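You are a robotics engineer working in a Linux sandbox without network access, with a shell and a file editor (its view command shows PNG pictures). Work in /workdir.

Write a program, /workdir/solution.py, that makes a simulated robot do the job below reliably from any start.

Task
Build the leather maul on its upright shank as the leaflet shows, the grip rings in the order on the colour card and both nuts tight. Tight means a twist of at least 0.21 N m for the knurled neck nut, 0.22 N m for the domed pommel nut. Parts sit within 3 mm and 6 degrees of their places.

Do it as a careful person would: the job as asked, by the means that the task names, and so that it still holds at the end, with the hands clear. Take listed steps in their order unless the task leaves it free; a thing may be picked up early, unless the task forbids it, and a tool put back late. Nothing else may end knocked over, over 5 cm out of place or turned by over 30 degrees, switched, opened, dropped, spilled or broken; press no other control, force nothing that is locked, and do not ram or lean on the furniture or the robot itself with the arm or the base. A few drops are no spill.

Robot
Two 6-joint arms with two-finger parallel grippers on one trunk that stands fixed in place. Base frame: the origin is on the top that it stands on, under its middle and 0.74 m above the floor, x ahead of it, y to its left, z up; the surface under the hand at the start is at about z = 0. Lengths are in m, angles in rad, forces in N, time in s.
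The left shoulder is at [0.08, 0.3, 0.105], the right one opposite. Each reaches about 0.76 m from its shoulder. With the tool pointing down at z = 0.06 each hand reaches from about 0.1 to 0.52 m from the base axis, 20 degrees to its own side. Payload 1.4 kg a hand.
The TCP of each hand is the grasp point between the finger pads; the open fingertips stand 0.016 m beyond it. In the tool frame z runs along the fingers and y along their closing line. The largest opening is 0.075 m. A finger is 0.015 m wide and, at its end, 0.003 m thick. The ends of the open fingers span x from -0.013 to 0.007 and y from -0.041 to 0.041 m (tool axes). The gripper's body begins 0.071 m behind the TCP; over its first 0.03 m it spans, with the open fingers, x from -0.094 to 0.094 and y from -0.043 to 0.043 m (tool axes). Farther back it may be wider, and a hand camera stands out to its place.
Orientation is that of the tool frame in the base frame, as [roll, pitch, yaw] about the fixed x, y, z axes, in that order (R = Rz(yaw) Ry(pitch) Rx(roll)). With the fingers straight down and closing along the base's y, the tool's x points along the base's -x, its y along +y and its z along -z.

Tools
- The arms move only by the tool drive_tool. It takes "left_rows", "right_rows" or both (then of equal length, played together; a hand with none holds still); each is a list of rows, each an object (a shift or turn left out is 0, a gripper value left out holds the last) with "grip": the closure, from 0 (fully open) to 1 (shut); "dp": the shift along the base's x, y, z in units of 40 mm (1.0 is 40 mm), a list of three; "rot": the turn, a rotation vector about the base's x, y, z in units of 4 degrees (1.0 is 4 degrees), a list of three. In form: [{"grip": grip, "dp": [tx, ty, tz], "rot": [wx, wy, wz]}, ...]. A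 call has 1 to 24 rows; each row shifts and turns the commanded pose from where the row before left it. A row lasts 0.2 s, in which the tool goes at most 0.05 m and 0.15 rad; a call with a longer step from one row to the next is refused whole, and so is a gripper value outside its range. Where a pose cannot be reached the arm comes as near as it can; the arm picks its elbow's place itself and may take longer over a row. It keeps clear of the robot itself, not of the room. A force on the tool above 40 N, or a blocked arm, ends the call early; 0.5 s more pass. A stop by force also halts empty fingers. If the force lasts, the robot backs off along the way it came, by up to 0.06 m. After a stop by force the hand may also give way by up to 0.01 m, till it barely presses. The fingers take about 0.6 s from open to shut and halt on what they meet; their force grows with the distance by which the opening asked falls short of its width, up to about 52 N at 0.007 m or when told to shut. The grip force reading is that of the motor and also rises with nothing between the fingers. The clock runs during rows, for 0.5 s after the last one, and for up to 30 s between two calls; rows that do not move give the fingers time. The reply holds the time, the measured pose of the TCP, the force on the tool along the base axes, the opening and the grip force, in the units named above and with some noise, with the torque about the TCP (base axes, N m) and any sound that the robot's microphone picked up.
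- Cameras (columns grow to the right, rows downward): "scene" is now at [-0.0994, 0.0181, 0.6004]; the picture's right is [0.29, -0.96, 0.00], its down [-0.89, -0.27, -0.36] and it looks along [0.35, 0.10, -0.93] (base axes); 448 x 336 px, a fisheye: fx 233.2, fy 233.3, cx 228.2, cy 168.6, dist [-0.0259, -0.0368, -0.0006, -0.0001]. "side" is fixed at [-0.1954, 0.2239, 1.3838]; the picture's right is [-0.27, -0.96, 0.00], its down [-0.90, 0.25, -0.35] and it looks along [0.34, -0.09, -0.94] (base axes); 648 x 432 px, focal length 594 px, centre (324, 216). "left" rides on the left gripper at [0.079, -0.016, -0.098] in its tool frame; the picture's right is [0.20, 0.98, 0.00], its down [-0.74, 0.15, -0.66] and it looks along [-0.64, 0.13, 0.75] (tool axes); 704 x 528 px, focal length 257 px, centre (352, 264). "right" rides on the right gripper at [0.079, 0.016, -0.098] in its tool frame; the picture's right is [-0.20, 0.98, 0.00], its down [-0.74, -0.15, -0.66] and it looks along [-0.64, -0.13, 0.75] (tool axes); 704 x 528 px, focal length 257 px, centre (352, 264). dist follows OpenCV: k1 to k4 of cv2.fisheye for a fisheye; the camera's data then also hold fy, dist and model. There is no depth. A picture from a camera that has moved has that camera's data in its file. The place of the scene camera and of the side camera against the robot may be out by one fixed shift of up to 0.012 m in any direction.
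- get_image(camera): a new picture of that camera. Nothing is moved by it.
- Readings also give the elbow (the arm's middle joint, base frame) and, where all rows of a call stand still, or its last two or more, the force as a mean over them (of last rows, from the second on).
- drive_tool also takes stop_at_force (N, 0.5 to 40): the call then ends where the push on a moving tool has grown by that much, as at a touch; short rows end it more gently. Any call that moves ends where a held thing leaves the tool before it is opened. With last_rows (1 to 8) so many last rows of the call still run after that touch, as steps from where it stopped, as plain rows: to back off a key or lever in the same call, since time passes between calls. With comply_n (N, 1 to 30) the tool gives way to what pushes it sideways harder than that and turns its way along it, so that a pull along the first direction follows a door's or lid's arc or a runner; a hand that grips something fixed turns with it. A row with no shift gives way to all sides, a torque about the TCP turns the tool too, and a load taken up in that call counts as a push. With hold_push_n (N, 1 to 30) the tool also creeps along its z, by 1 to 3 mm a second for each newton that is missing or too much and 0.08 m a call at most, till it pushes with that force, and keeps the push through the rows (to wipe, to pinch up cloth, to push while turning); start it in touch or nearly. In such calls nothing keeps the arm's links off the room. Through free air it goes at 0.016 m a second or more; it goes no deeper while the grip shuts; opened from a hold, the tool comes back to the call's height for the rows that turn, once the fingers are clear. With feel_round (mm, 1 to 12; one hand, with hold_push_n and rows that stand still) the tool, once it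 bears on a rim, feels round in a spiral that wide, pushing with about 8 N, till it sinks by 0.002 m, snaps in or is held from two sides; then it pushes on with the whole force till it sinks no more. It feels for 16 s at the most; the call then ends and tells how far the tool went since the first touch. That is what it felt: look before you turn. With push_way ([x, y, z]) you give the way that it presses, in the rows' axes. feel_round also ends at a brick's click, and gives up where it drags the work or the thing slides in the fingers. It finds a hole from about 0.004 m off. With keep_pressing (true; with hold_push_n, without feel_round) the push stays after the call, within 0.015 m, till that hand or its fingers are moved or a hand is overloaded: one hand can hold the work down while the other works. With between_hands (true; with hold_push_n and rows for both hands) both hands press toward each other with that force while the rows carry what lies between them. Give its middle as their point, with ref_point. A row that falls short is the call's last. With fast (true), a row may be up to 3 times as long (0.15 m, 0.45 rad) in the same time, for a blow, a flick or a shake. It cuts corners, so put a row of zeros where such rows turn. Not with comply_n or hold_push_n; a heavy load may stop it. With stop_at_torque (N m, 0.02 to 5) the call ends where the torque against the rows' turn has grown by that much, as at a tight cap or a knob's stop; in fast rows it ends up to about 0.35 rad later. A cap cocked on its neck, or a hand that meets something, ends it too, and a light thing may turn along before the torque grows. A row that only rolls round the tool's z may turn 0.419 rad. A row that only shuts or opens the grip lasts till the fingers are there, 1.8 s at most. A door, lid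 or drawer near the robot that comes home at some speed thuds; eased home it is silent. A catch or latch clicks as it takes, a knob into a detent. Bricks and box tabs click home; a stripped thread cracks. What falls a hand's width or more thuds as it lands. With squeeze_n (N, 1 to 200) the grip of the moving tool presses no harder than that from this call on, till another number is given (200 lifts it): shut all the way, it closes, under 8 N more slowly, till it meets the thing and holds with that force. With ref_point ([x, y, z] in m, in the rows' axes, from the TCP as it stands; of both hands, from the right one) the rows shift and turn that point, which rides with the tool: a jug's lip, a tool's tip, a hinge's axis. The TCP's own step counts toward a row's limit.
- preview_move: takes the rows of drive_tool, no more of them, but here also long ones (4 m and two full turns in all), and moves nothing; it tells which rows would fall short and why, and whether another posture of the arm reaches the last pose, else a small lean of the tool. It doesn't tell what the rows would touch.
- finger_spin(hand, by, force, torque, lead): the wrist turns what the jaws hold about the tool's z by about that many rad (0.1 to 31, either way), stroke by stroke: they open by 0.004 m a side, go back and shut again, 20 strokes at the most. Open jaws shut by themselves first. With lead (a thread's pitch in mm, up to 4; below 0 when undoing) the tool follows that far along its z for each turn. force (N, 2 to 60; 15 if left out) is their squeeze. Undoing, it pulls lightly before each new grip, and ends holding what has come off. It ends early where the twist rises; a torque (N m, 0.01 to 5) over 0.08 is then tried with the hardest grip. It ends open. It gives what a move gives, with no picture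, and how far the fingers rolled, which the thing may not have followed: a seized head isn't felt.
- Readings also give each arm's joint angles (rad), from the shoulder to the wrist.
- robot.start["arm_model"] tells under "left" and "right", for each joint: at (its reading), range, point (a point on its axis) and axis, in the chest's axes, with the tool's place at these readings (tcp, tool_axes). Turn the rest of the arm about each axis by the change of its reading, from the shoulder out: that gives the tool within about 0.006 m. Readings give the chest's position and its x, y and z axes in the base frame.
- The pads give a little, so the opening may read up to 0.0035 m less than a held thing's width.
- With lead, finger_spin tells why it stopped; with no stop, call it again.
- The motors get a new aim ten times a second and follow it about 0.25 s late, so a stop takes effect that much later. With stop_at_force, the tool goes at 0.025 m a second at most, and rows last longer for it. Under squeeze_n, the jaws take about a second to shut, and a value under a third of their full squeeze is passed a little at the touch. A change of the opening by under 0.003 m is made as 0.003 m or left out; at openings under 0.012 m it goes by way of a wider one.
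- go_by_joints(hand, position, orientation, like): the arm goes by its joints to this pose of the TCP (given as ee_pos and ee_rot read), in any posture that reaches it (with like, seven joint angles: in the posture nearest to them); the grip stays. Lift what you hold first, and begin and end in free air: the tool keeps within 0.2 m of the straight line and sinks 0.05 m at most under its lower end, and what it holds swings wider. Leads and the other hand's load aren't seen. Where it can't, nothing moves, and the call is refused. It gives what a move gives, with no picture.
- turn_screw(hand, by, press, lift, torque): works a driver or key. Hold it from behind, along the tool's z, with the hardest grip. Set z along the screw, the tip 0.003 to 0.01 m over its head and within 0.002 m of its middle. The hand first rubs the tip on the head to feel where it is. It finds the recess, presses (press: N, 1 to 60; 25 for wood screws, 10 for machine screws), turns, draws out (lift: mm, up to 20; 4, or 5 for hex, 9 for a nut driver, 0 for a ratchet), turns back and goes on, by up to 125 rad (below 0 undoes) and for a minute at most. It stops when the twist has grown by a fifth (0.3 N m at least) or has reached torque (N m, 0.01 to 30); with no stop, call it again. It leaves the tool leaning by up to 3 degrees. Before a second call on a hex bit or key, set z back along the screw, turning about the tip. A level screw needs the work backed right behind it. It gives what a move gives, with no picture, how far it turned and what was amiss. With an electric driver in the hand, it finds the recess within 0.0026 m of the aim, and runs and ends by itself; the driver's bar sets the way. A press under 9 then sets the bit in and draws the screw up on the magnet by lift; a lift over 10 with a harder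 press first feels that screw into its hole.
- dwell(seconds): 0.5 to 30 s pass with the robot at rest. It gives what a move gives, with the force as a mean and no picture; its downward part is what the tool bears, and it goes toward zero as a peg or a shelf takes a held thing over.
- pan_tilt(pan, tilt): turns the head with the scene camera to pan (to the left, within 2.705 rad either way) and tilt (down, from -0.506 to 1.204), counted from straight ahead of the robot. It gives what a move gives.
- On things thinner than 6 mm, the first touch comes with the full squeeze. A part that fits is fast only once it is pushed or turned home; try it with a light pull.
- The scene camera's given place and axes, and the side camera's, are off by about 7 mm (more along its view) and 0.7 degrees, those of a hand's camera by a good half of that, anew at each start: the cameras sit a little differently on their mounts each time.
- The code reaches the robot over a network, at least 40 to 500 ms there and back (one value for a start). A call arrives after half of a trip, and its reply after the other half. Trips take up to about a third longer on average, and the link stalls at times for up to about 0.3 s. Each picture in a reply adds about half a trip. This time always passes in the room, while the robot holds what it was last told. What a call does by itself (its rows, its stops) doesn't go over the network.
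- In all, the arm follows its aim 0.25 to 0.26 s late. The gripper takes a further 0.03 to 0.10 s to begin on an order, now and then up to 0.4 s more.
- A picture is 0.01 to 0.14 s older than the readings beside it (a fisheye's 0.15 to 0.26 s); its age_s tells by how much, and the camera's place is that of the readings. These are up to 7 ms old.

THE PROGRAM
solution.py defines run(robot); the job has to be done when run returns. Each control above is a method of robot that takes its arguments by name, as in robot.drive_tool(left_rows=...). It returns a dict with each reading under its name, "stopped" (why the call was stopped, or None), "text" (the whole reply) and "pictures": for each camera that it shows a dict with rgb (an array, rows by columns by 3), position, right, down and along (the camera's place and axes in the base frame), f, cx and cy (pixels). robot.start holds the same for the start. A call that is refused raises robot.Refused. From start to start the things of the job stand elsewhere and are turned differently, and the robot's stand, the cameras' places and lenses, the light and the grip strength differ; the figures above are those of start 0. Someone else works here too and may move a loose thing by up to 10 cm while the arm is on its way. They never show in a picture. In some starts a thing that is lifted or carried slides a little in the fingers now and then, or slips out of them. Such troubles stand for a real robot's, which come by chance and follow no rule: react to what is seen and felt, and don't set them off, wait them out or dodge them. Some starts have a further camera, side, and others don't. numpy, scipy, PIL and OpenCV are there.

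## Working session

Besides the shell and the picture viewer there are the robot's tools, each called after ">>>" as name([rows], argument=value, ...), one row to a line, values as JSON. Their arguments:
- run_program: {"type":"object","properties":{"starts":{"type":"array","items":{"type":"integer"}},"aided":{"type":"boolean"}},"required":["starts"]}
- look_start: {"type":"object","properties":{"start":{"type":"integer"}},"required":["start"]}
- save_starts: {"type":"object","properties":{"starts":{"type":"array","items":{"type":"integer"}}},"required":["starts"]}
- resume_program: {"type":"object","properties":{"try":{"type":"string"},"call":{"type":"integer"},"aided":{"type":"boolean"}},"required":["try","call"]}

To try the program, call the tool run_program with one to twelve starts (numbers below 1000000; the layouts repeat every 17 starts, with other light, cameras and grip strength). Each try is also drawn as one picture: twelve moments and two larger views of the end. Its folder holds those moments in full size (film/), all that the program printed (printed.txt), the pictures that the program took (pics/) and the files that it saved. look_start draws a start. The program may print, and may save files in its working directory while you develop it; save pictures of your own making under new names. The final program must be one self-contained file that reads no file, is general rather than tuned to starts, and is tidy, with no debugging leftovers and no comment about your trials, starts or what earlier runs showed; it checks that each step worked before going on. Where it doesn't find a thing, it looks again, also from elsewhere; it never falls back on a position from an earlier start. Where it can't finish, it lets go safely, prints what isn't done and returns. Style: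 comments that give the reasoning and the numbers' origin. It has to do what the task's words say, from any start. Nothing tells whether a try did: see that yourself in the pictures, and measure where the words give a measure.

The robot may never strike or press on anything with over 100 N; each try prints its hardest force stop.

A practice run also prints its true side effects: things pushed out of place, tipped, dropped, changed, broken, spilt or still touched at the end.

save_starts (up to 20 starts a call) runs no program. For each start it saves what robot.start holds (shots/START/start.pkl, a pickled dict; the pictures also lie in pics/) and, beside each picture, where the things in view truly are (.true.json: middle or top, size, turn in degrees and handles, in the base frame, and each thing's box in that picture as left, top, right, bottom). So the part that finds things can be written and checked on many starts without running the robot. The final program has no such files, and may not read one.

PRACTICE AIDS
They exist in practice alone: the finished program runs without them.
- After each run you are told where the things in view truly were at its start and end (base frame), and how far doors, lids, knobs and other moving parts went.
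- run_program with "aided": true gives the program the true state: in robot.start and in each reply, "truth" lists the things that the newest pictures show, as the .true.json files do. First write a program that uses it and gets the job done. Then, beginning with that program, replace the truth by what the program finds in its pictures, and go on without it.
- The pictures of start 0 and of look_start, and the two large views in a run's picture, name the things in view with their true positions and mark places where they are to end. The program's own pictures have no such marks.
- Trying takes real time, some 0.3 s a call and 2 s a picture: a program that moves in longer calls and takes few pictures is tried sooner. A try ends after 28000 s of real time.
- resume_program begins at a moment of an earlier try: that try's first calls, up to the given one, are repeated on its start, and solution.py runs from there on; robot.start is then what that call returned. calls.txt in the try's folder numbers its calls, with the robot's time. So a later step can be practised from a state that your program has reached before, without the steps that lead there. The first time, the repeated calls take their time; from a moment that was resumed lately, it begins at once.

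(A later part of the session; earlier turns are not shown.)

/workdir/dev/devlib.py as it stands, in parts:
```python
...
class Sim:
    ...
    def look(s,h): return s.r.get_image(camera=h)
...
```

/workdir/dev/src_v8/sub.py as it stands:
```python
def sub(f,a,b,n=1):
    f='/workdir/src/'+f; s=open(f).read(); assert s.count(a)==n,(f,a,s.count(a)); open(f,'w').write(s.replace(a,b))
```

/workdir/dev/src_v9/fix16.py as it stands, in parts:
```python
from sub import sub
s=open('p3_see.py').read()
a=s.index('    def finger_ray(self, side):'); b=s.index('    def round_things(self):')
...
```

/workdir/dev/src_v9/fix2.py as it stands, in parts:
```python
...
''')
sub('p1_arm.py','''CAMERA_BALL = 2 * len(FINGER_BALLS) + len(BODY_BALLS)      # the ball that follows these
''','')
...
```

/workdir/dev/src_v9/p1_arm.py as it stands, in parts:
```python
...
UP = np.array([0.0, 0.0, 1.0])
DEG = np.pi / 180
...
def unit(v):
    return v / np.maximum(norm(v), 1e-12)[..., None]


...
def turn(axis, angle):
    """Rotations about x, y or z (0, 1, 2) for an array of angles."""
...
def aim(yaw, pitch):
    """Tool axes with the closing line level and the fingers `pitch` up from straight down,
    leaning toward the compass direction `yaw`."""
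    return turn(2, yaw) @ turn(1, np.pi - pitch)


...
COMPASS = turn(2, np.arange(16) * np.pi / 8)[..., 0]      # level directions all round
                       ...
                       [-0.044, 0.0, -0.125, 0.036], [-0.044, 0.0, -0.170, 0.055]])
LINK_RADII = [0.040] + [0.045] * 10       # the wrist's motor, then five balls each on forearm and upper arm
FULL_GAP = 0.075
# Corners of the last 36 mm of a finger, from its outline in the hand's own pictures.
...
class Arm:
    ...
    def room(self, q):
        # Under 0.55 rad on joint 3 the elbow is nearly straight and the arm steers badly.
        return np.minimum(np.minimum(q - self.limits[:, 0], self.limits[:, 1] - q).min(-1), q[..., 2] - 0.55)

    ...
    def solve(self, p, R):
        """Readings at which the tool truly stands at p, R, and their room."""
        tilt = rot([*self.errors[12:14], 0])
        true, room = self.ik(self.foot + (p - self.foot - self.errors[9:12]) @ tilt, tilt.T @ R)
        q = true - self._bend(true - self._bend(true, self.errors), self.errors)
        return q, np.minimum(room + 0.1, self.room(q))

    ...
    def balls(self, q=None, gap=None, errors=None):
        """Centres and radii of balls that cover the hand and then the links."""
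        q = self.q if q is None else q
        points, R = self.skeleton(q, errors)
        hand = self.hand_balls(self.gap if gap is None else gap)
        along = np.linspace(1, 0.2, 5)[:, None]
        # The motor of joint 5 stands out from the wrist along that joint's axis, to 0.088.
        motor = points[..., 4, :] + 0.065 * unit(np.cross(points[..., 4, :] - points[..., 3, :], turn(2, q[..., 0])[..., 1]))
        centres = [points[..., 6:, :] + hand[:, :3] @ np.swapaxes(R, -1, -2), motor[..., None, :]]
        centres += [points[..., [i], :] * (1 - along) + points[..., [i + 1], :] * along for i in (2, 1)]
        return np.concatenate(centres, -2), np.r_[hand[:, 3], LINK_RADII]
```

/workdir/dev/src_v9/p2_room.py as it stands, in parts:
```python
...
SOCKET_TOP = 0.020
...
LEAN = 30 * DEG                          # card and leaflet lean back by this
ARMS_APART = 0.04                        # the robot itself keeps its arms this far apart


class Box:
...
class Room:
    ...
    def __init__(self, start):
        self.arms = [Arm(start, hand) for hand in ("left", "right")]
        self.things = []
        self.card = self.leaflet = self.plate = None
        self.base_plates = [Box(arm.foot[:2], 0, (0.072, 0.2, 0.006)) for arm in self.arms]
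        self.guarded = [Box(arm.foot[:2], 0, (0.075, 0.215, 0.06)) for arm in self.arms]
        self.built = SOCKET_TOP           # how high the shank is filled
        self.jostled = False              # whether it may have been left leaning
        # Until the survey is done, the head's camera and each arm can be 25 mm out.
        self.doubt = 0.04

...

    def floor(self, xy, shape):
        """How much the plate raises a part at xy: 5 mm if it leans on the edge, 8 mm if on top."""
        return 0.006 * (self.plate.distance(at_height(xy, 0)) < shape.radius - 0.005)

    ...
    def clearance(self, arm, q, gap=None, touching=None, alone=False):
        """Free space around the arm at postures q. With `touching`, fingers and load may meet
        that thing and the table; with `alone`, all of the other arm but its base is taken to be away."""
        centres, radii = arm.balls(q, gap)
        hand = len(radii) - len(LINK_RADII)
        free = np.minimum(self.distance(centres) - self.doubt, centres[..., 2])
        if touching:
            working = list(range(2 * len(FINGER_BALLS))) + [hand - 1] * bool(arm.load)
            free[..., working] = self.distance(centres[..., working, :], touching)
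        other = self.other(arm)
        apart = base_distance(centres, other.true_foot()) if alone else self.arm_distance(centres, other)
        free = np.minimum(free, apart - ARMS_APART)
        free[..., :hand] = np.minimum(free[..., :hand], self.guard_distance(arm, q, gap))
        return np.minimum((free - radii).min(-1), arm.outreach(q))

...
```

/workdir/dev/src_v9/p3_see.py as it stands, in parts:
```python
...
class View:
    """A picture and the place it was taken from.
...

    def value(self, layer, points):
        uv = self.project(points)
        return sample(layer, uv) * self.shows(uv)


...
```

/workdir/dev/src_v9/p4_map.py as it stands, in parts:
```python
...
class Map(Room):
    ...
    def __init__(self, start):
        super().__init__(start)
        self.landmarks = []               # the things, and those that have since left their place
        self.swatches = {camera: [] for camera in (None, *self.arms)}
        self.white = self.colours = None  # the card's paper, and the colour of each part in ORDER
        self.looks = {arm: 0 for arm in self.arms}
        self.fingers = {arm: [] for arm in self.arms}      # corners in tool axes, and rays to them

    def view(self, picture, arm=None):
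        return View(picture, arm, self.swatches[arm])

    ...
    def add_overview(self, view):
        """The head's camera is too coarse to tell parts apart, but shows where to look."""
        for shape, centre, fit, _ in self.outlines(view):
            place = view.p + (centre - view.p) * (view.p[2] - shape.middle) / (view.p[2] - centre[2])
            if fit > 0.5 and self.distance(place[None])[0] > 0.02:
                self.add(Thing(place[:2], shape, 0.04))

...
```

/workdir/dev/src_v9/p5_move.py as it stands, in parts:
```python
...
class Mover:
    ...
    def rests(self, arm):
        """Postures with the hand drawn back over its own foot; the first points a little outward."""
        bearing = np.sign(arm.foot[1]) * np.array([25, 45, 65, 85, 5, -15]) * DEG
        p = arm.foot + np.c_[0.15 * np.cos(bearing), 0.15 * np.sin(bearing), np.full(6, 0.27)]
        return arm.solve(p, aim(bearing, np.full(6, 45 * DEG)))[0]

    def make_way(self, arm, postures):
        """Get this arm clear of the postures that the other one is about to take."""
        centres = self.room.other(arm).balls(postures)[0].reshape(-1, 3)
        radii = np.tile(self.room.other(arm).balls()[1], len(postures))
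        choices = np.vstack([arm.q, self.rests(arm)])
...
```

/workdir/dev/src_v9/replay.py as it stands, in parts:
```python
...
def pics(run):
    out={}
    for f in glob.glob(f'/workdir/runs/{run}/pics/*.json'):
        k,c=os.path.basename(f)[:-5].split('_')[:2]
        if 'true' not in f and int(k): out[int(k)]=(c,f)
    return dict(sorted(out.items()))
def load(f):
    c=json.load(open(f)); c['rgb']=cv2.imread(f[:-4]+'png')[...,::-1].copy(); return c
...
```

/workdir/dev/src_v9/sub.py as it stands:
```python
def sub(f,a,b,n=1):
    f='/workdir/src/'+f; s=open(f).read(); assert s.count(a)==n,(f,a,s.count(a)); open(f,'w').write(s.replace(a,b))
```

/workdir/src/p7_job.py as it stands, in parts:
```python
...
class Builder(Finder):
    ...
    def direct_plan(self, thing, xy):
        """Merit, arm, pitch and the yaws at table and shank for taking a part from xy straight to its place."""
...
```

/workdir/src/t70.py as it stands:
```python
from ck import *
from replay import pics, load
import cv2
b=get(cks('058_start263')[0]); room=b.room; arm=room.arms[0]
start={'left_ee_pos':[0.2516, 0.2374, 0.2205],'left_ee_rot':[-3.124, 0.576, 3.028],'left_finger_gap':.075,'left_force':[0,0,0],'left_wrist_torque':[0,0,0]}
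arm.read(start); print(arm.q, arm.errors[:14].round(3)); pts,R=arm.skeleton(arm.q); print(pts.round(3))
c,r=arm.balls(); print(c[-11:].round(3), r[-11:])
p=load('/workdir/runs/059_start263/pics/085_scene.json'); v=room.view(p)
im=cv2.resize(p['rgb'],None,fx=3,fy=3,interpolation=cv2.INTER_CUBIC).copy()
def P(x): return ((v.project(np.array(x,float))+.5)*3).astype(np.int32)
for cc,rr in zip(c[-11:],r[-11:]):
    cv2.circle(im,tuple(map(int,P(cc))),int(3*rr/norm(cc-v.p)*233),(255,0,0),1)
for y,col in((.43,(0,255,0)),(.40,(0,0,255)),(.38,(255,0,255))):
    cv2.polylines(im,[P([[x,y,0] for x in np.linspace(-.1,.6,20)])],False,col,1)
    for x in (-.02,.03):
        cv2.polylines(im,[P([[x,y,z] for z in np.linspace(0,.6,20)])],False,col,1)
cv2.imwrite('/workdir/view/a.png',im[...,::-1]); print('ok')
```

View /workdir/view/a.png

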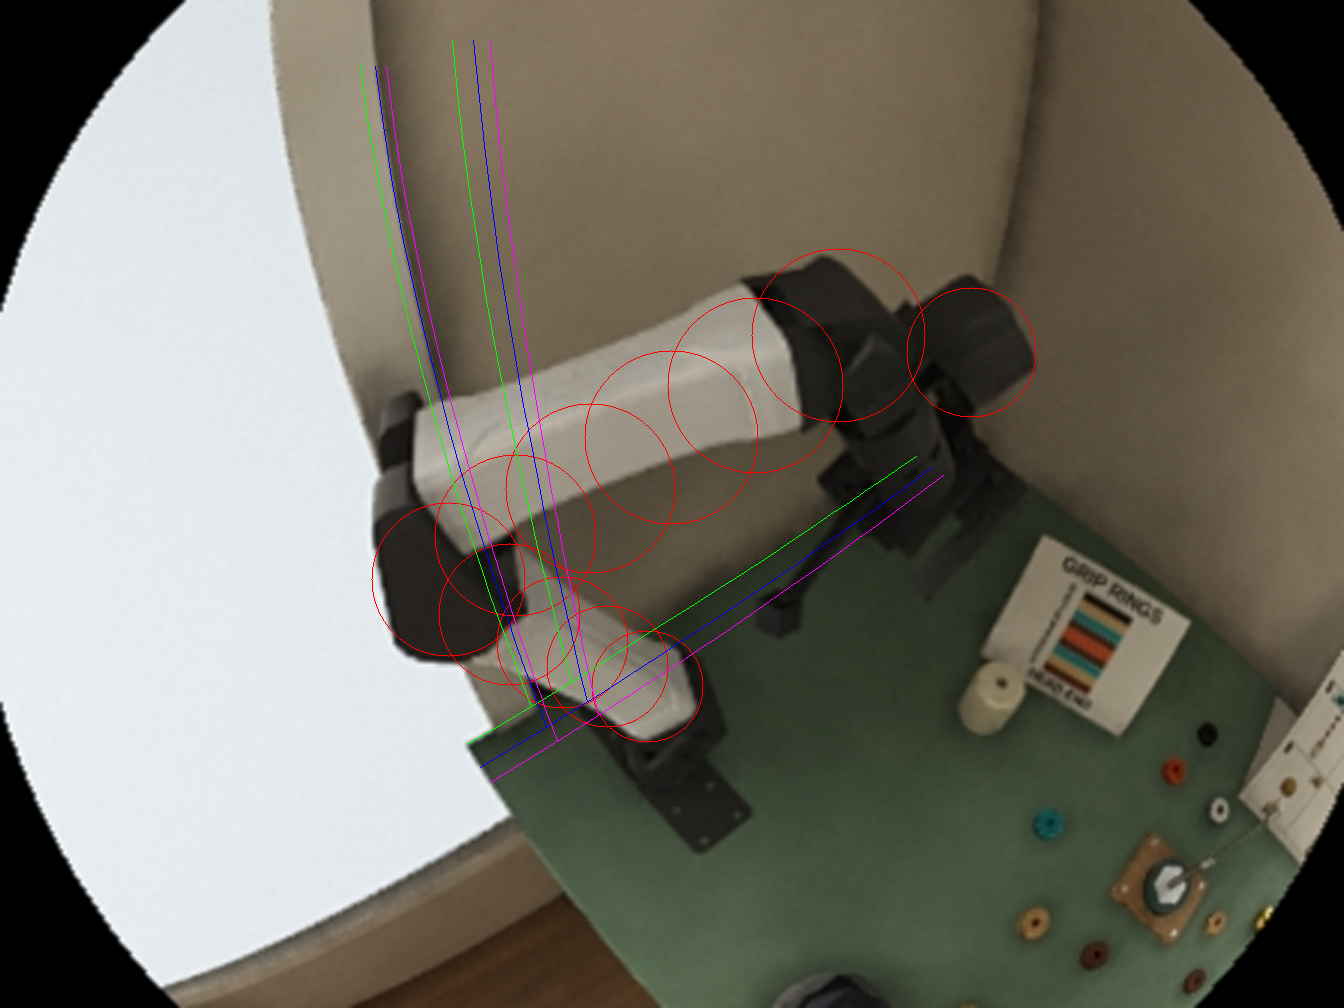

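```bash
cd /workdir/src; cp -r /workdir/src /workdir/dev/src_v9b 2>/dev/null; python3 - <<'E'
from sub import sub
sub('p1_arm.py','''LINK_RADII = [0.040] + [0.045] * 10       # the wrist's motor, then five balls each on forearm and upper arm
''','''# The wrist's motor, five balls on the forearm, its heel, the elbow, and four on the upper arm.
LINK_RADII = [0.040] + [0.045] * 5 + [0.06] * 2 + [0.045] * 4
''')
sub('p1_arm.py','''        along = np.linspace(1, 0.2, 5)[:, None]
        # The motor of joint 5 stands out from the wrist along that joint's axis, to 0.088.
        motor = points[..., 4, :] + 0.065 * unit(np.cross(points[..., 4, :] - points[..., 3, :], turn(2, q[..., 0])[..., 1]))
        centres = [points[..., 6:, :] + hand[:, :3] @ np.swapaxes(R, -1, -2), motor[..., None, :]]
        centres += [points[..., [i], :] * (1 - along) + points[..., [i + 1], :] * along for i in (2, 1)]
''','''        _, shoulder, elbow, bend, wrist, _, tcp = np.moveaxis(points[..., None, :], -3, 0)
        axes = (turn(2, q[..., 0]) @ turn(1, q[..., 1] + q[..., 2]))[..., None, :, :]
        # The motor of joint 5 stands out from the wrist along that joint's axis, to 0.088,
        # and the forearm starts from a heel that stands out from the elbow.
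        motor = wrist + 0.065 * unit(np.cross(wrist - bend, axes[..., 1]))
        heel = elbow + self.links[2, 0] * axes[..., 0]
        fifths = np.linspace(1, 0, 6)[:, None]
        centres = [tcp + hand[:, :3] @ np.swapaxes(R, -1, -2), motor, heel + fifths * (bend - heel),
                   shoulder + fifths[:-1] * (elbow - shoulder)]
''')
E
sed -i 's/c\[-11:\],r\[-11:\]/c[-12:],r[-12:]/; s/print(c\[-11:\].round(3), r\[-11:\])/np.set_printoptions(precision=3); print(arm.links, c[-12:], r[-12:])/' t70.py; python3 t70.py 2>&1 | tail -22; grep -n "LINK_RADII" *.py | grep "^p"
```

```text
 [ 0.15  0.26  0.45]
 [ 0.19  0.25  0.39]
 [ 0.19  0.25  0.39]
 [ 0.24  0.24  0.23]]
[[ 0.02   0.     0.105]
 [-0.     0.     0.264]
 [-0.06   0.     0.245]
 [-0.     0.     0.074]
 [ 0.     0.     0.   ]
 [ 0.044  0.     0.166]] [[ 0.236  0.228  0.423]
 [ 0.147  0.261  0.448]
 [ 0.103  0.279  0.436]
 [ 0.059  0.296  0.424]
 [ 0.015  0.313  0.412]
 [-0.029  0.331  0.4  ]
 [-0.074  0.348  0.388]
 [-0.061  0.343  0.33 ]
 [-0.034  0.334  0.285]
 [-0.008  0.324  0.24 ]
 [ 0.018  0.315  0.195]
 [ 0.044  0.306  0.15 ]] [0.04  0.045 0.045 0.045 0.045 0.045 0.06  0.06  0.045 0.045 0.045 0.045]
ok
p1_arm.py:81:LINK_RADII = [0.040] + [0.045] * 5 + [0.06] * 2 + [0.045] * 4
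p1_arm.py:265:        return np.concatenate(centres, -2), np.r_[hand[:, 3], LINK_RADII]
p2_room.py:126:        hand, upper_arm = centres[..., :-len(LINK_RADII), :], centres[..., -5:, :]
p2_room.py:135:        hand = len(radii) - len(LINK_RADII)
```

View /workdir/view/a.png

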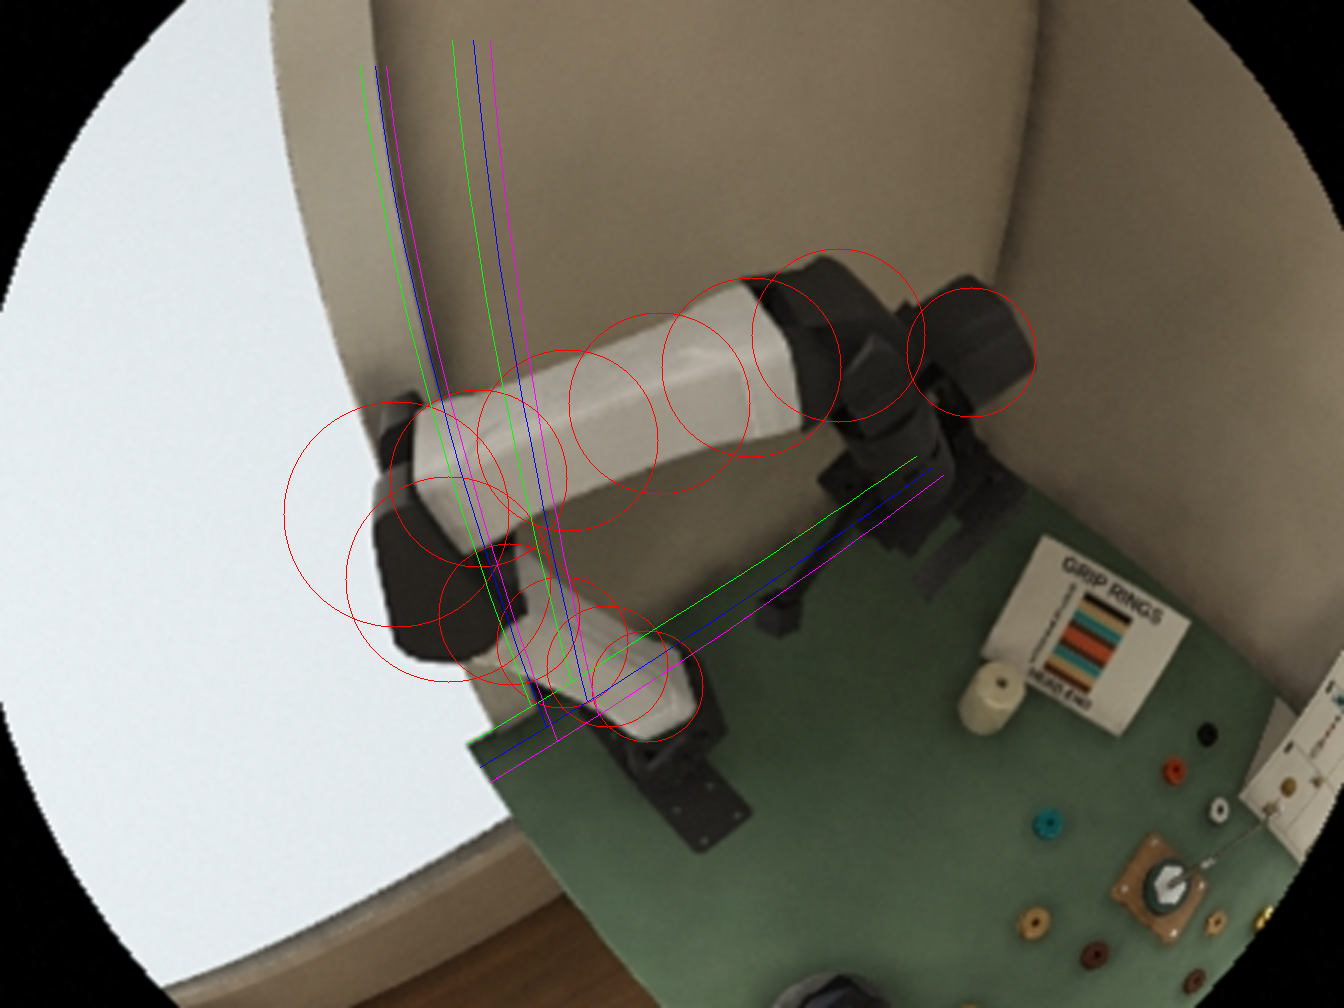

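```bash
cd /workdir/src; sed -n 1,5p p4_map.py; sed -n 76,85p p4_map.py; sed -n 747,830p p7_job.py; grep -n "rests\|over_table\|\.park(" p*.py | cut -c1-160
```

```text
from p3_see import *  # build


# ---------------------------------------------------------------------------- the map

        return cost + (((colour - wanted).mean() - 0.4) / 0.35) ** 2
    glare = np.clip(colour.mean(), 0, 0.8)
    return cost + ((seen - (1 - 0.8 * glare) * strength) / (0.12 + 0.15 * glare)) ** 2


# A fine net over the table, at a height that lies inside any part, flat or on edge.
NET = at_height(grid(0.004 * np.arange(-25, 165), 0.004 * np.arange(-175, 175)), 0.007).reshape(190, 350, 3)


class Map(Room):
    def recover(self):
        """After a fault: get the hands empty and out of the way, an empty one first. A part that
        is not yet on the rod goes back on the table; if that fails three times, it is let go."""
        for arm in sorted(self.room.arms, key=lambda arm: bool(arm.load)):
            p, R = arm.tool()
            at_shank = bool(self.room.plate) and norm(p[:2] - self.room.plate.xy) < 0.04
            self.room.jostled |= bool(at_shank)
            held = arm.load and not self.maybe_on and (self.holds(arm) if at_shank else arm.gap > 0.005)
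            if held and arm.load.tries < 3:
                arm.load.tries += 1
                if at_shank:
                    over = at_height(p, max(p[2], TIP + HOVER + arm.load.shape.middle - (R @ arm.load.centre)[2]))
                    self.settle(arm, over, R, 0.003)
                    self.slide(arm, over - 0.07 * heading(R), R)
                thing, yaw, pitch = arm.load.home
                self.set_down(arm, *self.free_spot(arm, thing, pitch, 0) or (thing.xy, yaw), pitch)
            else:
                if arm.load:
                    arm.load, self.lost_at, self.maybe_on = None, p[:2], at_shank
                if at_shank:
                    self.let_go(arm)
                # Opened no wider than on its way down, the hand has room to rise again.
                self.grip(arm, arm.opened)
                if p[2] < 0.09:
                    q, room = arm.solve(np.linspace(p, p + 0.06 * UP, 6), R)
                    self.follow(arm, q[:1 + np.cumprod(room[1:] > 0).sum()])
            if not self.park(arm) and self.sidestep(arm):
                self.park(arm)

    def prepare(self):
        self.raise_hands()
        self.find_fixtures()
        self.survey()
        self.read_card()
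        if not self.room.missing(0):
            self.room.things = [thing for thing in self.room.things if thing.sightings]
        self.room.adjust()

    def build(self):
        while self.done < len(ORDER):
            for attempt in range(18):
                checkpoint(self, self.done)  # dev
                try:
                    if attempt:
                        self.recover()
                    if self.put_on(self.done):
                        break
                except Trouble as trouble:
                    self.faults += 1
                    print(f"Trying again: {trouble}.")
            else:
                raise Trouble(f"the {ORDER[self.done].name} could not be put on")
            self.done += 1
            self.begin_part()


def run(robot):
    builder = Builder(robot)
    try:
        builder.prepare()
        builder.build()
    except Trouble as trouble:
        print(f"Stopped: {trouble}. Not done: {', '.join(shape.name for shape in ORDER[builder.done:])}.")
    for _ in range(5):
        try:
            return builder.recover()
        except Trouble as trouble:
            print(f"While clearing the hands: {trouble}.")
p1_arm.py:140:        return q[(self.room(q) > 0.12) & self.over_table(q)]
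p1_arm.py:142:    def over_table(self, q):
p5_move.py:106:        choices = arm.poses[np.argsort(detour)[:1500:3]], near[(arm.room(near) > 0.03) & (arm.over_table(near) | close)]
p5_move.py:147:        if not (self.travel(arm, goal) or any(self.park(each) and self.travel(arm, goal) for each in (other, arm))):
p5_move.py:150:    def rests(self, arm):
p5_move.py:160:        choices = np.vstack([arm.q, self.rests(arm)])
p5_move.py:167:        return any(norm(arm.q - q) < 0.1 or self.travel(arm, q) for q in self.rests(arm))
p6_look.py:31:            self.slide(arm, *arm.tool(self.rests(arm)[0]), step=0.03)
p6_look.py:103:            self.park(arm)
p6_look.py:154:            self.park(arm)
p6_look.py:172:                    self.park(arm)
p6_look.py:184:            self.park(room.other(arm))
p6_look.py:197:            self.park(self.room.other(arm))
p7_job.py:487:        self.park(self.room.other(arm))
p7_job.py:732:        # A loose nut rests on the start of its thread, up to 0.01 over its seat.
p7_job.py:773:            if not self.park(arm) and self.sidestep(arm):
p7_job.py:774:                self.park(arm)
```

```bash
cd /workdir/src; sed -n 547,584p p7_job.py; sed -n 633,746p p7_job.py; sed -n 338,382p p7_job.py
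```

```text
    def mount(self, index):
        """Get one part from the table onto the shank. Returns the arm that did it, or None if the
        part has only been brought within reach."""
        shape = ORDER[index]
        stray = self.find(index, self.lost_at)
        # On edge a part can pass for a flat one from one side, and then fails from another.
        if self.faults > 1 or self.room.missing(index):
            self.faults = 0
            for near, reach in (stray, 0.04), (self.lost_at, 0.12), (self.room.plate.xy, 0.09):
                wanted = near is self.lost_at or self.room.missing(index)
                if wanted and near is not None and self.put_right(index, near, reach):
                    return None
        things = self.room.choices(index)
        if not things:
            # What shows but fits no pose may be this part under another. Or else it is on the shank already.
            if stray is not None:
                self.push(Thing(stray, shape, 0.04), at_height(stray, shape.middle))
            self.maybe_on = True
            raise Trouble(f"the {shape.name} is nowhere to be seen")
        thing = max(things, key=lambda thing: self.direct_plan(thing, thing.xy)[0])
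        merit, arm, pitch, there, here = self.direct_plan(thing, thing.xy)
        note('plan', index, shape.name, thing.xy, merit, arm.hand)  # dev
        if merit < 0.15 and self.relay(thing, max(2 * merit, 0.1), index):
            return None
        if merit <= 0:
            self.push(thing, at_height(thing.xy, shape.middle))
            self.dare()
            return None
        self.take(arm, thing, there, pitch, index)
        touch = self.thread(arm, here, pitch)
        self.maybe_on = True
        if shape is not POMMEL:
            self.let_down(arm, touch, here, pitch)
        self.let_go(arm)
        return arm

    # ---- at the shank

    def stroke(self, arm, shape, centre, yaws, pitch):
        """Swing back with open fingers, shut them, and swing forward through the yaws until the
        twist rises. Returns how far it got and the twist there, or None and the way in which the
        next grip should move: 1 is up, -1 down."""
        self.swing_to(arm, centre, PADS, yaws[0], pitch)
        self.grip(arm, 0, squeeze=200)
        # Too wide a gap is that of the washer under the nut, too narrow a one that of its upper rim or the rod.
        excess = arm.gap - 2 * shape.radius
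        result = None, np.sign(excess)
        twists = []  # dev
        for piece in zip(yaws, yaws[1:]) if -0.0022 < excess < 0.006 else []:
            slipped = self.orbit(arm, centre, PADS, piece, pitch)
            result = (None, -1) if slipped else (yaws[0] - piece[1], arm.torque[2])
            twists.append(round(float(arm.torque[2]), 2))  # dev
            if slipped or arm.torque[2] > RISEN:
                break
        note('stroke', len(yaws) - 1 if len(yaws) > 2 else round((yaws[0] - yaws[1]) / DEG), excess * 1e3, arm.gap * 1e3, twists, arm.force, (arm.tool()[0] + arm.tool()[1] @ PADS - centre) * 1e3, self.robot.log[-1][2].get(arm.hand + '_gripper_force'))  # dev
        true_nut(self, arm, shape)  # dev
        self.grip(arm, opening(shape))
        return result

    def tighten(self, index):
        """Run a nut down in long strokes and tighten it in short ones, with the hardest grip.
        On a tight nut the fingers slip round at 0.35 to 0.6 N m, which the thread bears; wound up
        much further they ride off it, so the twist is read every 50 degrees or less. No stroke is
        stopped by torque, since the wound-up arm would then spring back and loosen the nut.
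        Returns the arm used, whether the nut is tight, and whether it turned without end."""
        shape = ORDER[index]
        wanted, lead, first, last = NUTS[shape]
        seat = at_height(self.room.plate.xy, SEATS[index] + shape.middle)
        arm, pitch, swing = self.close_in(shape, seat + first * UP)
        # Strokes on the loose nut show the joints' friction, 0.06 N m or so, which is taken off.
        # The readings scatter by 0.04, so twice that is added to what is aimed for.
        loose, tight, turns, lifts, firm, half = [0.06], [], 0, [], wanted + 0.08, 13 * DEG
        # Either nut is down after six turns.
        while turns < 9 and len(lifts) < 6 and len(tight) < 9 and sum(twist > firm for twist in tight[1:]) < 2:
            height = max(first - lead * turns, last) + np.clip(sum(lifts), -0.005, 0.01)
            yaws = (swing.mean() + np.array([half, -half])).clip(*swing[::-1]) if tight else np.linspace(*swing, 4)
            angle, found = self.stroke(arm, shape, seat + height * UP, yaws, pitch)
            if angle is None:
                lifts.append(0.0025 * found)
                continue
            # A softer arm has to be wound up further for the same twist.
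            if tight and found - np.median(loose) < firm:
                half = min(half + 4 * DEG, 25 * DEG)
            if found < RISEN:
                loose, tight, turns = loose + [found], [], turns + angle / (2 * np.pi)
            else:
                tight.append(found - np.median(loose))
        self.let_go(arm)
        return arm, sum(twist > wanted for twist in tight[1:]) >= 2, turns >= 9

    def turn_over(self, index, rise):
        """The neck nut's faces look alike, but upside down, as a fall can leave it, it slides over its
        thread. So it is drawn off the rod, stood on edge and pushed over onto its other face."""
        room, shape = self.room, ORDER[index]
        # It is gripped 4 mm over its middle, clear of the washer.
        low, high = at_height([room.plate.xy] * 2, np.array([SEATS[index] + rise, TIP + HOVER]) + shape.middle + 0.004)
        arm, pitch, swing = self.close_in(shape, low)
        yaws, path = np.linspace(*swing, 7), [(0, high[2], 0), (0.07, high[2], 0)]
        yaw = yaws[self.rate(arm, high, path, yaws, np.full(7, pitch), opening(shape), room.plate).argmax()]
        R, thing, tipped = aim(yaw, pitch), Thing(room.plate.xy, shape, 0.04), max(pitch - 90 * DEG, ANY_SLANTS.min())
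        spot = self.free_spot(arm, thing, tipped, 0)
        if not spot:
            raise Trouble(f"there is no room to turn the {shape.name} over")
        self.swing_to(arm, low, PADS, yaw, pitch)
        self.grip(arm, 0, squeeze=30)
        arm.load = Load(shape, PADS - 0.004 * R[2], R.T, (thing, yaw, pitch))
        self.slide(arm, high - R @ PADS, R, step=0.006)
        self.settle(arm, high - R @ PADS, R, 0.003)
        room.built, room.jostled, self.maybe_on = SEATS[index], True, False
        self.slide(arm, high - R @ PADS - 0.07 * heading(R), R)
        self.set_down(arm, *spot, tipped)
        self.push(room.things[-1], at_height(spot[0], shape.radius), [heading(aim(spot[1], tipped))])

    # ---- the whole

    def put_on(self, index):
        """One attempt at a place in the order; whether the part is then there for good."""
        room, shape = self.room, ORDER[index]
        if room.jostled:
            self.straighten()
        arm = None if self.maybe_on else self.mount(index)
        if not self.maybe_on:
            return False
        room.built = SEATS[index + 1]
        checkpoint(self, 'on')  # dev
        if shape is NECK_NUT and flip_test(): self.turn_over(index, 0.009); return False  # dev
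        arm, tight, endless = self.tighten(index) if shape in NUTS else (arm, False, False)
        rise = self.rise(index, arm)
        # On a leaning shank a part may stick, and is looked for in the wrong place.
        if room.jostled or rise is None or rise > SEATED:
            self.straighten()
            rise = self.rise(index, None)
        if tight:
            # Gap and twist tell that a nut is on and tight; the picture adds whether it is down.
            if rise is not None and rise > SEATED:
                print(f"The {shape.name} is tight, but seems to stand {1000 * rise:.0f} mm over its seat.")
            return True
        # A loose nut rests on the start of its thread, up to 0.01 over its seat.
        if rise is not None and rise > SEATED + 0.01 * (shape in NUTS) and self.press_home(index, rise):
            raise Trouble(f"the {shape.name} stuck {1000 * rise:.0f} mm over its seat")
        # The plain head is hard to see, but easy to feel.
        if shape is HEAD and (rise is None or rise > SEATED):
            rise = 0 if self.press_home(index, 0) else None
        if rise is None:
            room.built, self.maybe_on, self.lost_at = SEATS[index], False, room.plate.xy
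            raise Trouble(f"the {shape.name} is not on the shank")
        if endless and shape is NECK_NUT:
            self.turn_over(index, max(rise, 0))
        if shape in NUTS:
            raise Trouble(f"the {shape.name} does not get tight")
        return True

    def low_way(self, arm, goal, yaw, pitch, touching):
        """Postures for three legs that take the TCP to `goal` with the part level: low over the
        table, straight up and across; or None. A part that falls far onto an edge can roll off
        the table, so it is raised only near the goal, and over a bare spot."""
        p, R = arm.tool()
        first, slant = yaw + yaw_from(R, yaw), np.arctan2(R[:, 2] @ heading(R), -R[2, 2])
        spots = np.vstack([p[:2], goal[:2] + grid(*[np.arange(-0.18, 0.181, 0.02)] * 2)])
        space = self.room.distance(at_height(spots, 0)) - arm.load.shape.radius
        order = np.argsort(norm(spots - goal[:2]) + 0.2 * norm(spots - p[:2]) - 2 * space.clip(0, 0.035))
        for spot in spots[order][space[order] > 0.015][:120]:
            for midway in (yaw, (first + yaw) / 2, first):
                corners = np.array([[*p, first, slant], [*spot, p[2] + 0.012, midway, pitch],
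                                    [*spot, goal[2] + 0.01, yaw, pitch], [*goal, yaw, pitch]])
                # A row goes 0.025 m or turns 0.1 rad at most.
                counts = (norm(np.diff(corners, axis=0) / [0.025, 0.025, 0.025, 0.1, 0.1]) + 1).astype(int)
                path = np.vstack([np.linspace(a, b, count + 1)[1:] for a, b, count in zip(corners, corners[1:], counts)])
                q, room = arm.solve(path[:, :3], aim(*path[:, 3:].T))
                if room.min() > 0.03:
                    low, high = np.split(q, [counts[:2].sum()])
                    free = np.r_[self.room.clearance(arm, low, alone=True),
                                 self.room.clearance(arm, high, touching=touching, alone=True)]
                    # Only near either end may the hand have less than 12 mm to spare.
                    needed = 0.004 * np.minimum(np.arange(len(q)), np.arange(len(q), 0, -1)).clip(0, 3)
                    if (free > needed).all():
                        return np.split(q, np.cumsum(counts)[:2])
        return None

    def carry(self, arm, goal, yaw, pitch, shank=None):
        """Bring the TCP to `goal`, which may lie just over the `shank`. The load makes the arm sag,
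        so its height is put right before the last stretch, which then passes over the tip."""
        other, R, way = self.room.other(arm), aim(yaw, pitch), (arm, goal, yaw, pitch, shank)
        legs = self.low_way(*way) or self.sidestep(arm) and self.low_way(*way)
        postures = np.vstack(legs or [arm.solve(goal, R)[0]])
        self.make_way(other, postures)
        note('carry', legs and [len(leg) for leg in legs], self.room.clearance(arm, postures, touching=shank).min())  # dev
        if legs and self.room.clearance(arm, postures, touching=shank).min() > -0.002:
            beside = arm.tool(legs[1][-1])
            for leg in legs[:2]:
                self.pass_through(arm, leg)
        else:
            beside = goal - (0.07 if shank else 0) * heading(R) + 0.008 * UP, R
            self.go(arm, arm.solve(*beside)[0])
        self.settle(arm, *beside, 0.003, 2)
        self.slide(arm, goal, R, step=0.02)
```

```bash
cd /workdir/src; python3 - <<'E'
from sub import sub
sub('p1_arm.py','[0.06] * 2 + [0.045] * 4','[0.055] * 2 + [0.045] * 4')
sub('p2_room.py','''ARMS_APART = 0.04                        # the robot itself keeps its arms this far apart
''','''ARMS_APART = 0.04                        # the robot itself keeps its arms this far apart
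OUTWARD = COMPASS[[4, 12, 0]]            # toward the table's left, right and far edge
''')
sub('p2_room.py','''        self.built = SOCKET_TOP           # how high''','''        self.edges = np.full(3, 0.41)     # how far OUTWARD the table is known to go; it bears the feet's plates
        self.built = SOCKET_TOP           # how high''')
sub('p2_room.py','''    def floor(self, xy, shape):''','''    def wall_distance(self, points):
        """A wall may rise at any edge of the table. The edges are seen to 0.02, which also covers
        what a window's frame stands out."""
        return (self.edges - 0.02 - points @ OUTWARD.T).min(-1)

    def floor(self, xy, shape):''')
sub('p2_room.py','''        free = np.minimum(free, apart - ARMS_APART)
''','''        free = np.min([free, apart - ARMS_APART, self.wall_distance(centres)], 0)
''')
sub('p3_see.py','''    def value(self, layer, points):''','''    def table_edges(self):
        """How far OUTWARD the table's colour goes on, over a width of 0.08 or more."""
        steps, across = np.arange(0.35, 1.0, 0.005), np.arange(-0.6, 0.6, 0.01)
        lines = steps[:, None, None] * OUTWARD + across[:, None, None, None] * np.cross(OUTWARD, UP)
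        table = np.sort(self.value(self.table, lines), 0)[-8:].mean(0)
        return steps[np.cumsum(table - 0.5, 0).argmax(0)]

    def value(self, layer, points):''')
sub('p4_map.py','''corners in tool axes, and rays to them
''','''corners in tool axes, and rays to them
        self.edges = np.maximum(self.edges, View(start["pictures"]["scene"], None, []).table_edges())
''')
sub('p4_map.py','''but shows where to look."""
''','''but shows where to look."""
        self.edges = np.maximum(self.edges, view.table_edges())
''')
sub('p5_move.py','''        """Postures with the hand drawn back over its own foot; the first points a little outward."""
        bearing = np.sign(arm.foot[1]) * np.array([25, 45, 65, 85, 5, -15]) * DEG
        p = arm.foot + np.c_[0.15 * np.cos(bearing), 0.15 * np.sin(bearing), np.full(6, 0.27)]
        return arm.solve(p, aim(bearing, np.full(6, 45 * DEG)))[0]
''','''        """Postures with the hand drawn back over its own foot; the first points a little outward
        unless a wall is near."""
        bearing = np.sign(arm.foot[1]) * np.array([25, 45, 65, 85, 5, -15]) * DEG
        p = arm.foot + np.c_[0.15 * np.cos(bearing), 0.15 * np.sin(bearing), np.full(6, 0.27)]
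        q = arm.solve(p, aim(bearing, np.full(6, 45 * DEG)))[0]
        centres, radii = arm.balls(q)
        free = (self.room.wall_distance(centres) - radii).min(-1)
        return q[free >= min(free.max(), 0.025)]
''')
sub('p7_job.py','''        thing = max(things, key=lambda thing: self.direct_plan(thing, thing.xy)[0])
''','''        thing = max(things, key=lambda thing: self.direct_plan(thing, thing.xy)[0])
        # Deep shade can hide the table's last 0.1 from the head's camera, but the part lies on it.
        self.room.edges = np.maximum(self.room.edges, OUTWARD[:, :2] @ thing.xy + 0.12)
''')
E
cat > t69.py <<'E'
from replay import *
rows=[]
for run in sorted(os.listdir('../runs')):
    if not run.startswith(('048','049','050','055','056','057')): continue
    lay=int(run.split('start')[1])%17
    P=pics(run)
    f=[f for k,(c,f) in P.items() if c=='scene'][:1]
    if not f: continue
    np.set_printoptions(precision=3)
    rows.append((lay,run,View(load(f[0]),None,[]).table_edges(),View(load(f'/workdir/runs/{run}/pics/000_scene.json'),None,[]).table_edges()))
for r in sorted(rows,key=lambda r:r[:2]): print(*r)
E
export OMP_NUM_THREADS=1; python3 t69.py 2>&1 | head -70
```

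```text
0 048_start204 [0.66  0.565 0.625] [0.56 0.56 0.63]
0 055_start238 [0.685 0.565 0.655] [0.685 0.56  0.66 ]
0 057_start255 [0.69  0.555 0.66 ] [0.685 0.54  0.645]
1 049_start205 [0.62  0.625 0.67 ] [0.615 0.625 0.665]
1 055_start239 [0.61  0.615 0.64 ] [0.615 0.61  0.635]
1 057_start256 [0.615 0.62  0.635] [0.615 0.62  0.63 ]
2 049_start206 [0.63  0.595 0.695] [0.635 0.595 0.695]
2 055_start240 [0.645 0.6   0.68 ] [0.625 0.595 0.69 ]
2 057_start257 [0.61  0.615 0.725] [0.61 0.62 0.73]
3 049_start207 [0.615 0.625 0.695] [0.61  0.62  0.695]
3 055_start241 [0.625 0.59  0.68 ] [0.635 0.59  0.685]
3 057_start258 [0.61  0.625 0.715] [0.605 0.625 0.71 ]
4 049_start208 [0.775 0.4   0.685] [0.795 0.415 0.69 ]
4 055_start242 [0.845 0.4   0.73 ] [0.845 0.4   0.7  ]
4 057_start259 [0.705 0.41  0.69 ] [0.805 0.415 0.67 ]
5 049_start209 [0.605 0.635 0.7  ] [0.605 0.64  0.71 ]
5 056_start243 [0.63  0.52  0.725] [0.63 0.62 0.77]
5 057_start260 [0.62  0.575 0.68 ] [0.62  0.565 0.68 ]
6 050_start210 [0.6  0.66 0.7 ] [0.595 0.645 0.715]
6 056_start244 [0.61  0.635 0.705] [0.6   0.625 0.695]
6 057_start261 [0.615 0.63  0.695] [0.62 0.61 0.69]
7 050_start211 [0.6   0.605 0.68 ] [0.6   0.6   0.675]
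7 056_start245 [0.62 0.61 0.71] [0.625 0.61  0.71 ]
7 057_start262 [0.64 0.61 0.71] [0.64  0.605 0.715]
8 050_start212 [0.43 0.82 0.71] [0.43  0.82  0.715]
8 056_start246 [0.42  0.85  0.705] [0.425 0.85  0.705]
8 057_start263 [0.435 0.81  0.685] [0.425 0.8   0.685]
9 050_start213 [0.615 0.625 0.715] [0.595 0.62  0.715]
9 056_start247 [0.635 0.63  0.695] [0.635 0.63  0.7  ]
9 057_start264 [0.625 0.615 0.705] [0.625 0.615 0.71 ]
10 050_start214 [0.675 0.56  0.695] [0.67  0.56  0.695]
10 055_start231 [0.67  0.565 0.71 ] [0.67  0.575 0.71 ]
10 056_start248 [0.66 0.56 0.69] [0.665 0.56  0.68 ]
10 057_start265 [0.68  0.545 0.68 ] [0.685 0.545 0.675]
11 050_start215 [0.63 0.61 0.68] [0.63  0.61  0.685]
11 055_start232 [0.6   0.635 0.71 ] [0.605 0.63  0.705]
11 056_start249 [0.62 0.62 0.72] [0.615 0.62  0.72 ]
11 057_start266 [0.51  0.64  0.715] [0.575 0.64  0.72 ]
12 048_start199 [0.635 0.61  0.71 ] [0.635 0.605 0.7  ]
12 055_start233 [0.63  0.6   0.685] [0.625 0.6   0.7  ]
12 056_start250 [0.63  0.6   0.675] [0.635 0.595 0.68 ]
13 048_start200 [0.415 0.84  0.69 ] [0.425 0.83  0.69 ]
13 055_start234 [0.425 0.795 0.695] [0.42  0.815 0.695]
13 056_start251 [0.44  0.8   0.725] [0.445 0.805 0.72 ]
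14 048_start201 [0.825 0.425 0.735] [0.825 0.425 0.715]
14 049_start218 [0.79  0.4   0.705] [0.81  0.4   0.695]
14 055_start235 [0.77 0.41 0.7 ] [0.8   0.415 0.685]
14 056_start252 [0.815 0.4   0.705] [0.825 0.4   0.705]
15 048_start202 [0.615 0.64  0.72 ] [0.6   0.64  0.715]
15 055_start236 [0.51  0.645 0.725] [0.55  0.645 0.74 ]
15 056_start253 [0.595 0.625 0.69 ] [0.59 0.62 0.68]
16 048_start203 [0.465 0.785 0.65 ] [0.455 0.775 0.645]
16 055_start237 [0.475 0.755 0.655] [0.475 0.75  0.65 ]
16 056_start254 [0.495 0.795 0.68 ] [0.495 0.79  0.675]
```

```bash
cd /workdir/src; export OMP_NUM_THREADS=1; (cd /workdir/dev/src_v9b && python3 t27.py > /tmp/old.txt 2>&1) & python3 t27.py > /tmp/new.txt 2>&1; wait; cut -c1-260 /tmp/old.txt; echo; cut -c1-260 /tmp/new.txt
```

```text
0 [0.28 0.07] 2 rL0.3/8 sL-1.2>R0.6[ 0.14 -0.28][p-35 [ 0.22 -0.28] y-19>-70 m0.8 [10, 1, 1]] |l55/110 |l55/110 1s
1 [0.28 0.03] 0 |l55/110 |l55/110 1s
2 [0.34 0.  ] 2 rR-0.9>L0.7[0.13 0.24][p-28 [0.16 0.2 ] y-4>18 m0.8 [5, 1, 1]] rR-0.4>R0.3[ 0.4  -0.04][p10 [ 0.32 -0.12] y-4>28 m0.9 [8, 1, 1]] |l55/110 |l55/110 1s
3 [0.35 0.01] 0 |l55/110 |l55/110 1s
4 [0.33 0.21] 1 pL0.5/8 |l55/110 |l55/100 1s
5 [0.34 0.01] 1 nL0.1>R0.9[ 0.41 -0.05][p10 [ 0.42 -0.1 ] y8>57 m0.9 [9, 1, 1]] |l55/110 |l55/110 1s
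6 [0.33 0.  ] 0 |l55/110 |l55/110 1s
7 [0.34 0.01] 0 |l55/110 |l55/110 1s
8 [ 0.33 -0.19] 1 pR0.5/9 |r55/110 |r55/105 1s
9 [0.34 0.02] 2 rL0.3/NO rR-0.2>L0.6[0.41 0.02][p10 [0.42 0.12] y17>-48 m0.8 None] |l55/110 |l55/110 2s
10 [0.3  0.06] 1 rR0.1>L0.9[0.14 0.2 ][p-20 [0.16 0.2 ] y-24>-17 m0.7 [2, 1, 1]] |l55/110 |l55/110 1s
11 [0.34 0.01] 2 nR-0.9>R0.9[ 0.16 -0.26][p-20 [ 0.2  -0.24] y-20>23 m0.8 [8, 1, 1]] pL0.0>L0.5[0.42 0.04][p10 [0.42 0.14] y-22>-24 m0.8 [5, 1, 1]] |l55/110 |l55/110 1s
12 [0.34 0.01] 3 rR-1.6>R0.6[ 0.14 -0.32][p-35 [ 0.22 -0.34] y-52>-91 m0.8 [8, 1, 1]] rR0.4/8 rL0.5/11 |l55/110 |l55/110 1s
13 [ 0.33 -0.19] 3 rR0.5/8 rR0.5/10 pR0.5/10 |r55/110 |r55/105 1s
14 [0.33 0.21] 1 pL0.5/12 |l55/110 |l55/100 1s
15 [0.32 0.  ] 0 |l55/110 |l55/110 1s
16 [ 0.28 -0.14] 3 rR-0.5>R0.9[ 0.15 -0.37][p-20 [ 0.22 -0.34] y-65>-49 m0.6 [5, 1, 1]] sL-0.2>R0.9[ 0.15 -0.22][p-20 [ 0.16 -0.18] y-8>78 m0.7 None] pR0.4/10 |r55/70 |r55/100 2s

0 [0.28 0.07] 2 rL0.3/8 sL-1.2>R0.6[ 0.14 -0.28][p-35 [ 0.22 -0.28] y-19>-70 m0.8 [10, 1, 1]] |l55/110 |l55/110 1s
1 [0.28 0.03] 0 |l55/110 |l55/110 1s
2 [0.34 0.  ] 2 rR-0.9>L0.7[0.13 0.24][p-28 [0.16 0.2 ] y-4>18 m0.8 [5, 1, 1]] rR-0.4>R0.3[ 0.4  -0.04][p10 [ 0.32 -0.12] y-4>28 m0.9 [8, 1, 1]] |l55/110 |l55/110 1s
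3 [0.35 0.01] 0 |l55/110 |l55/110 1s
4 [0.33 0.21] 1 pL0.5/8 |l55/110 |l55/100 1s
5 [0.34 0.01] 1 nL0.1>R0.9[ 0.41 -0.05][p10 [ 0.42 -0.1 ] y8>57 m0.9 [9, 1, 1]] |l55/110 |l55/110 1s
6 [0.33 0.  ] 0 |l55/110 |l55/110 1s
7 [0.34 0.01] 0 |l55/110 |l55/110 1s
8 [ 0.33 -0.19] 1 pR0.5/9 |r55/110 |r55/105 1s
9 [0.34 0.02] 2 rR0.5/12 rR-0.2>L0.6[0.41 0.02][p10 [0.42 0.12] y17>-48 m0.8 None] |l55/110 |l55/110 2s
10 [0.3  0.06] 1 rR0.1>L0.9[0.14 0.2 ][p-20 [0.16 0.2 ] y-24>-17 m0.7 [2, 1, 1]] |l55/110 |l55/110 1s
11 [0.34 0.01] 2 nR-0.9>R0.9[ 0.16 -0.26][p-20 [ 0.2  -0.24] y-20>23 m0.8 [8, 1, 1]] pL0.0>L0.5[0.42 0.04][p10 [0.42 0.14] y-22>-24 m0.8 [5, 1, 1]] |l55/110 |l55/110 1s
12 [0.34 0.01] 3 rR-1.6>R0.6[ 0.14 -0.32][p-35 [ 0.22 -0.34] y-52>63 m0.8 [11, 10, 1]] rR0.4/8 rL0.5/11 |l55/110 |l55/110 1s
13 [ 0.33 -0.19] 3 rR0.5/8 rR0.5/10 pR0.5/10 |r55/110 |r55/105 1s
14 [0.33 0.21] 1 pL0.5/12 |l55/110 |l55/100 1s
15 [0.32 0.  ] 0 |l55/110 |l55/110 1s
16 [ 0.28 -0.14] 3 rR-0.5>R0.9[ 0.15 -0.37][p-20 [ 0.22 -0.34] y-65>-49 m0.6 [5, 1, 1]] sL-0.2>R0.9[ 0.15 -0.22][p-20 [ 0.16 -0.18] y-8>78 m0.7 None] pR0.4/10 |r55/70 |r55/100 2s
```

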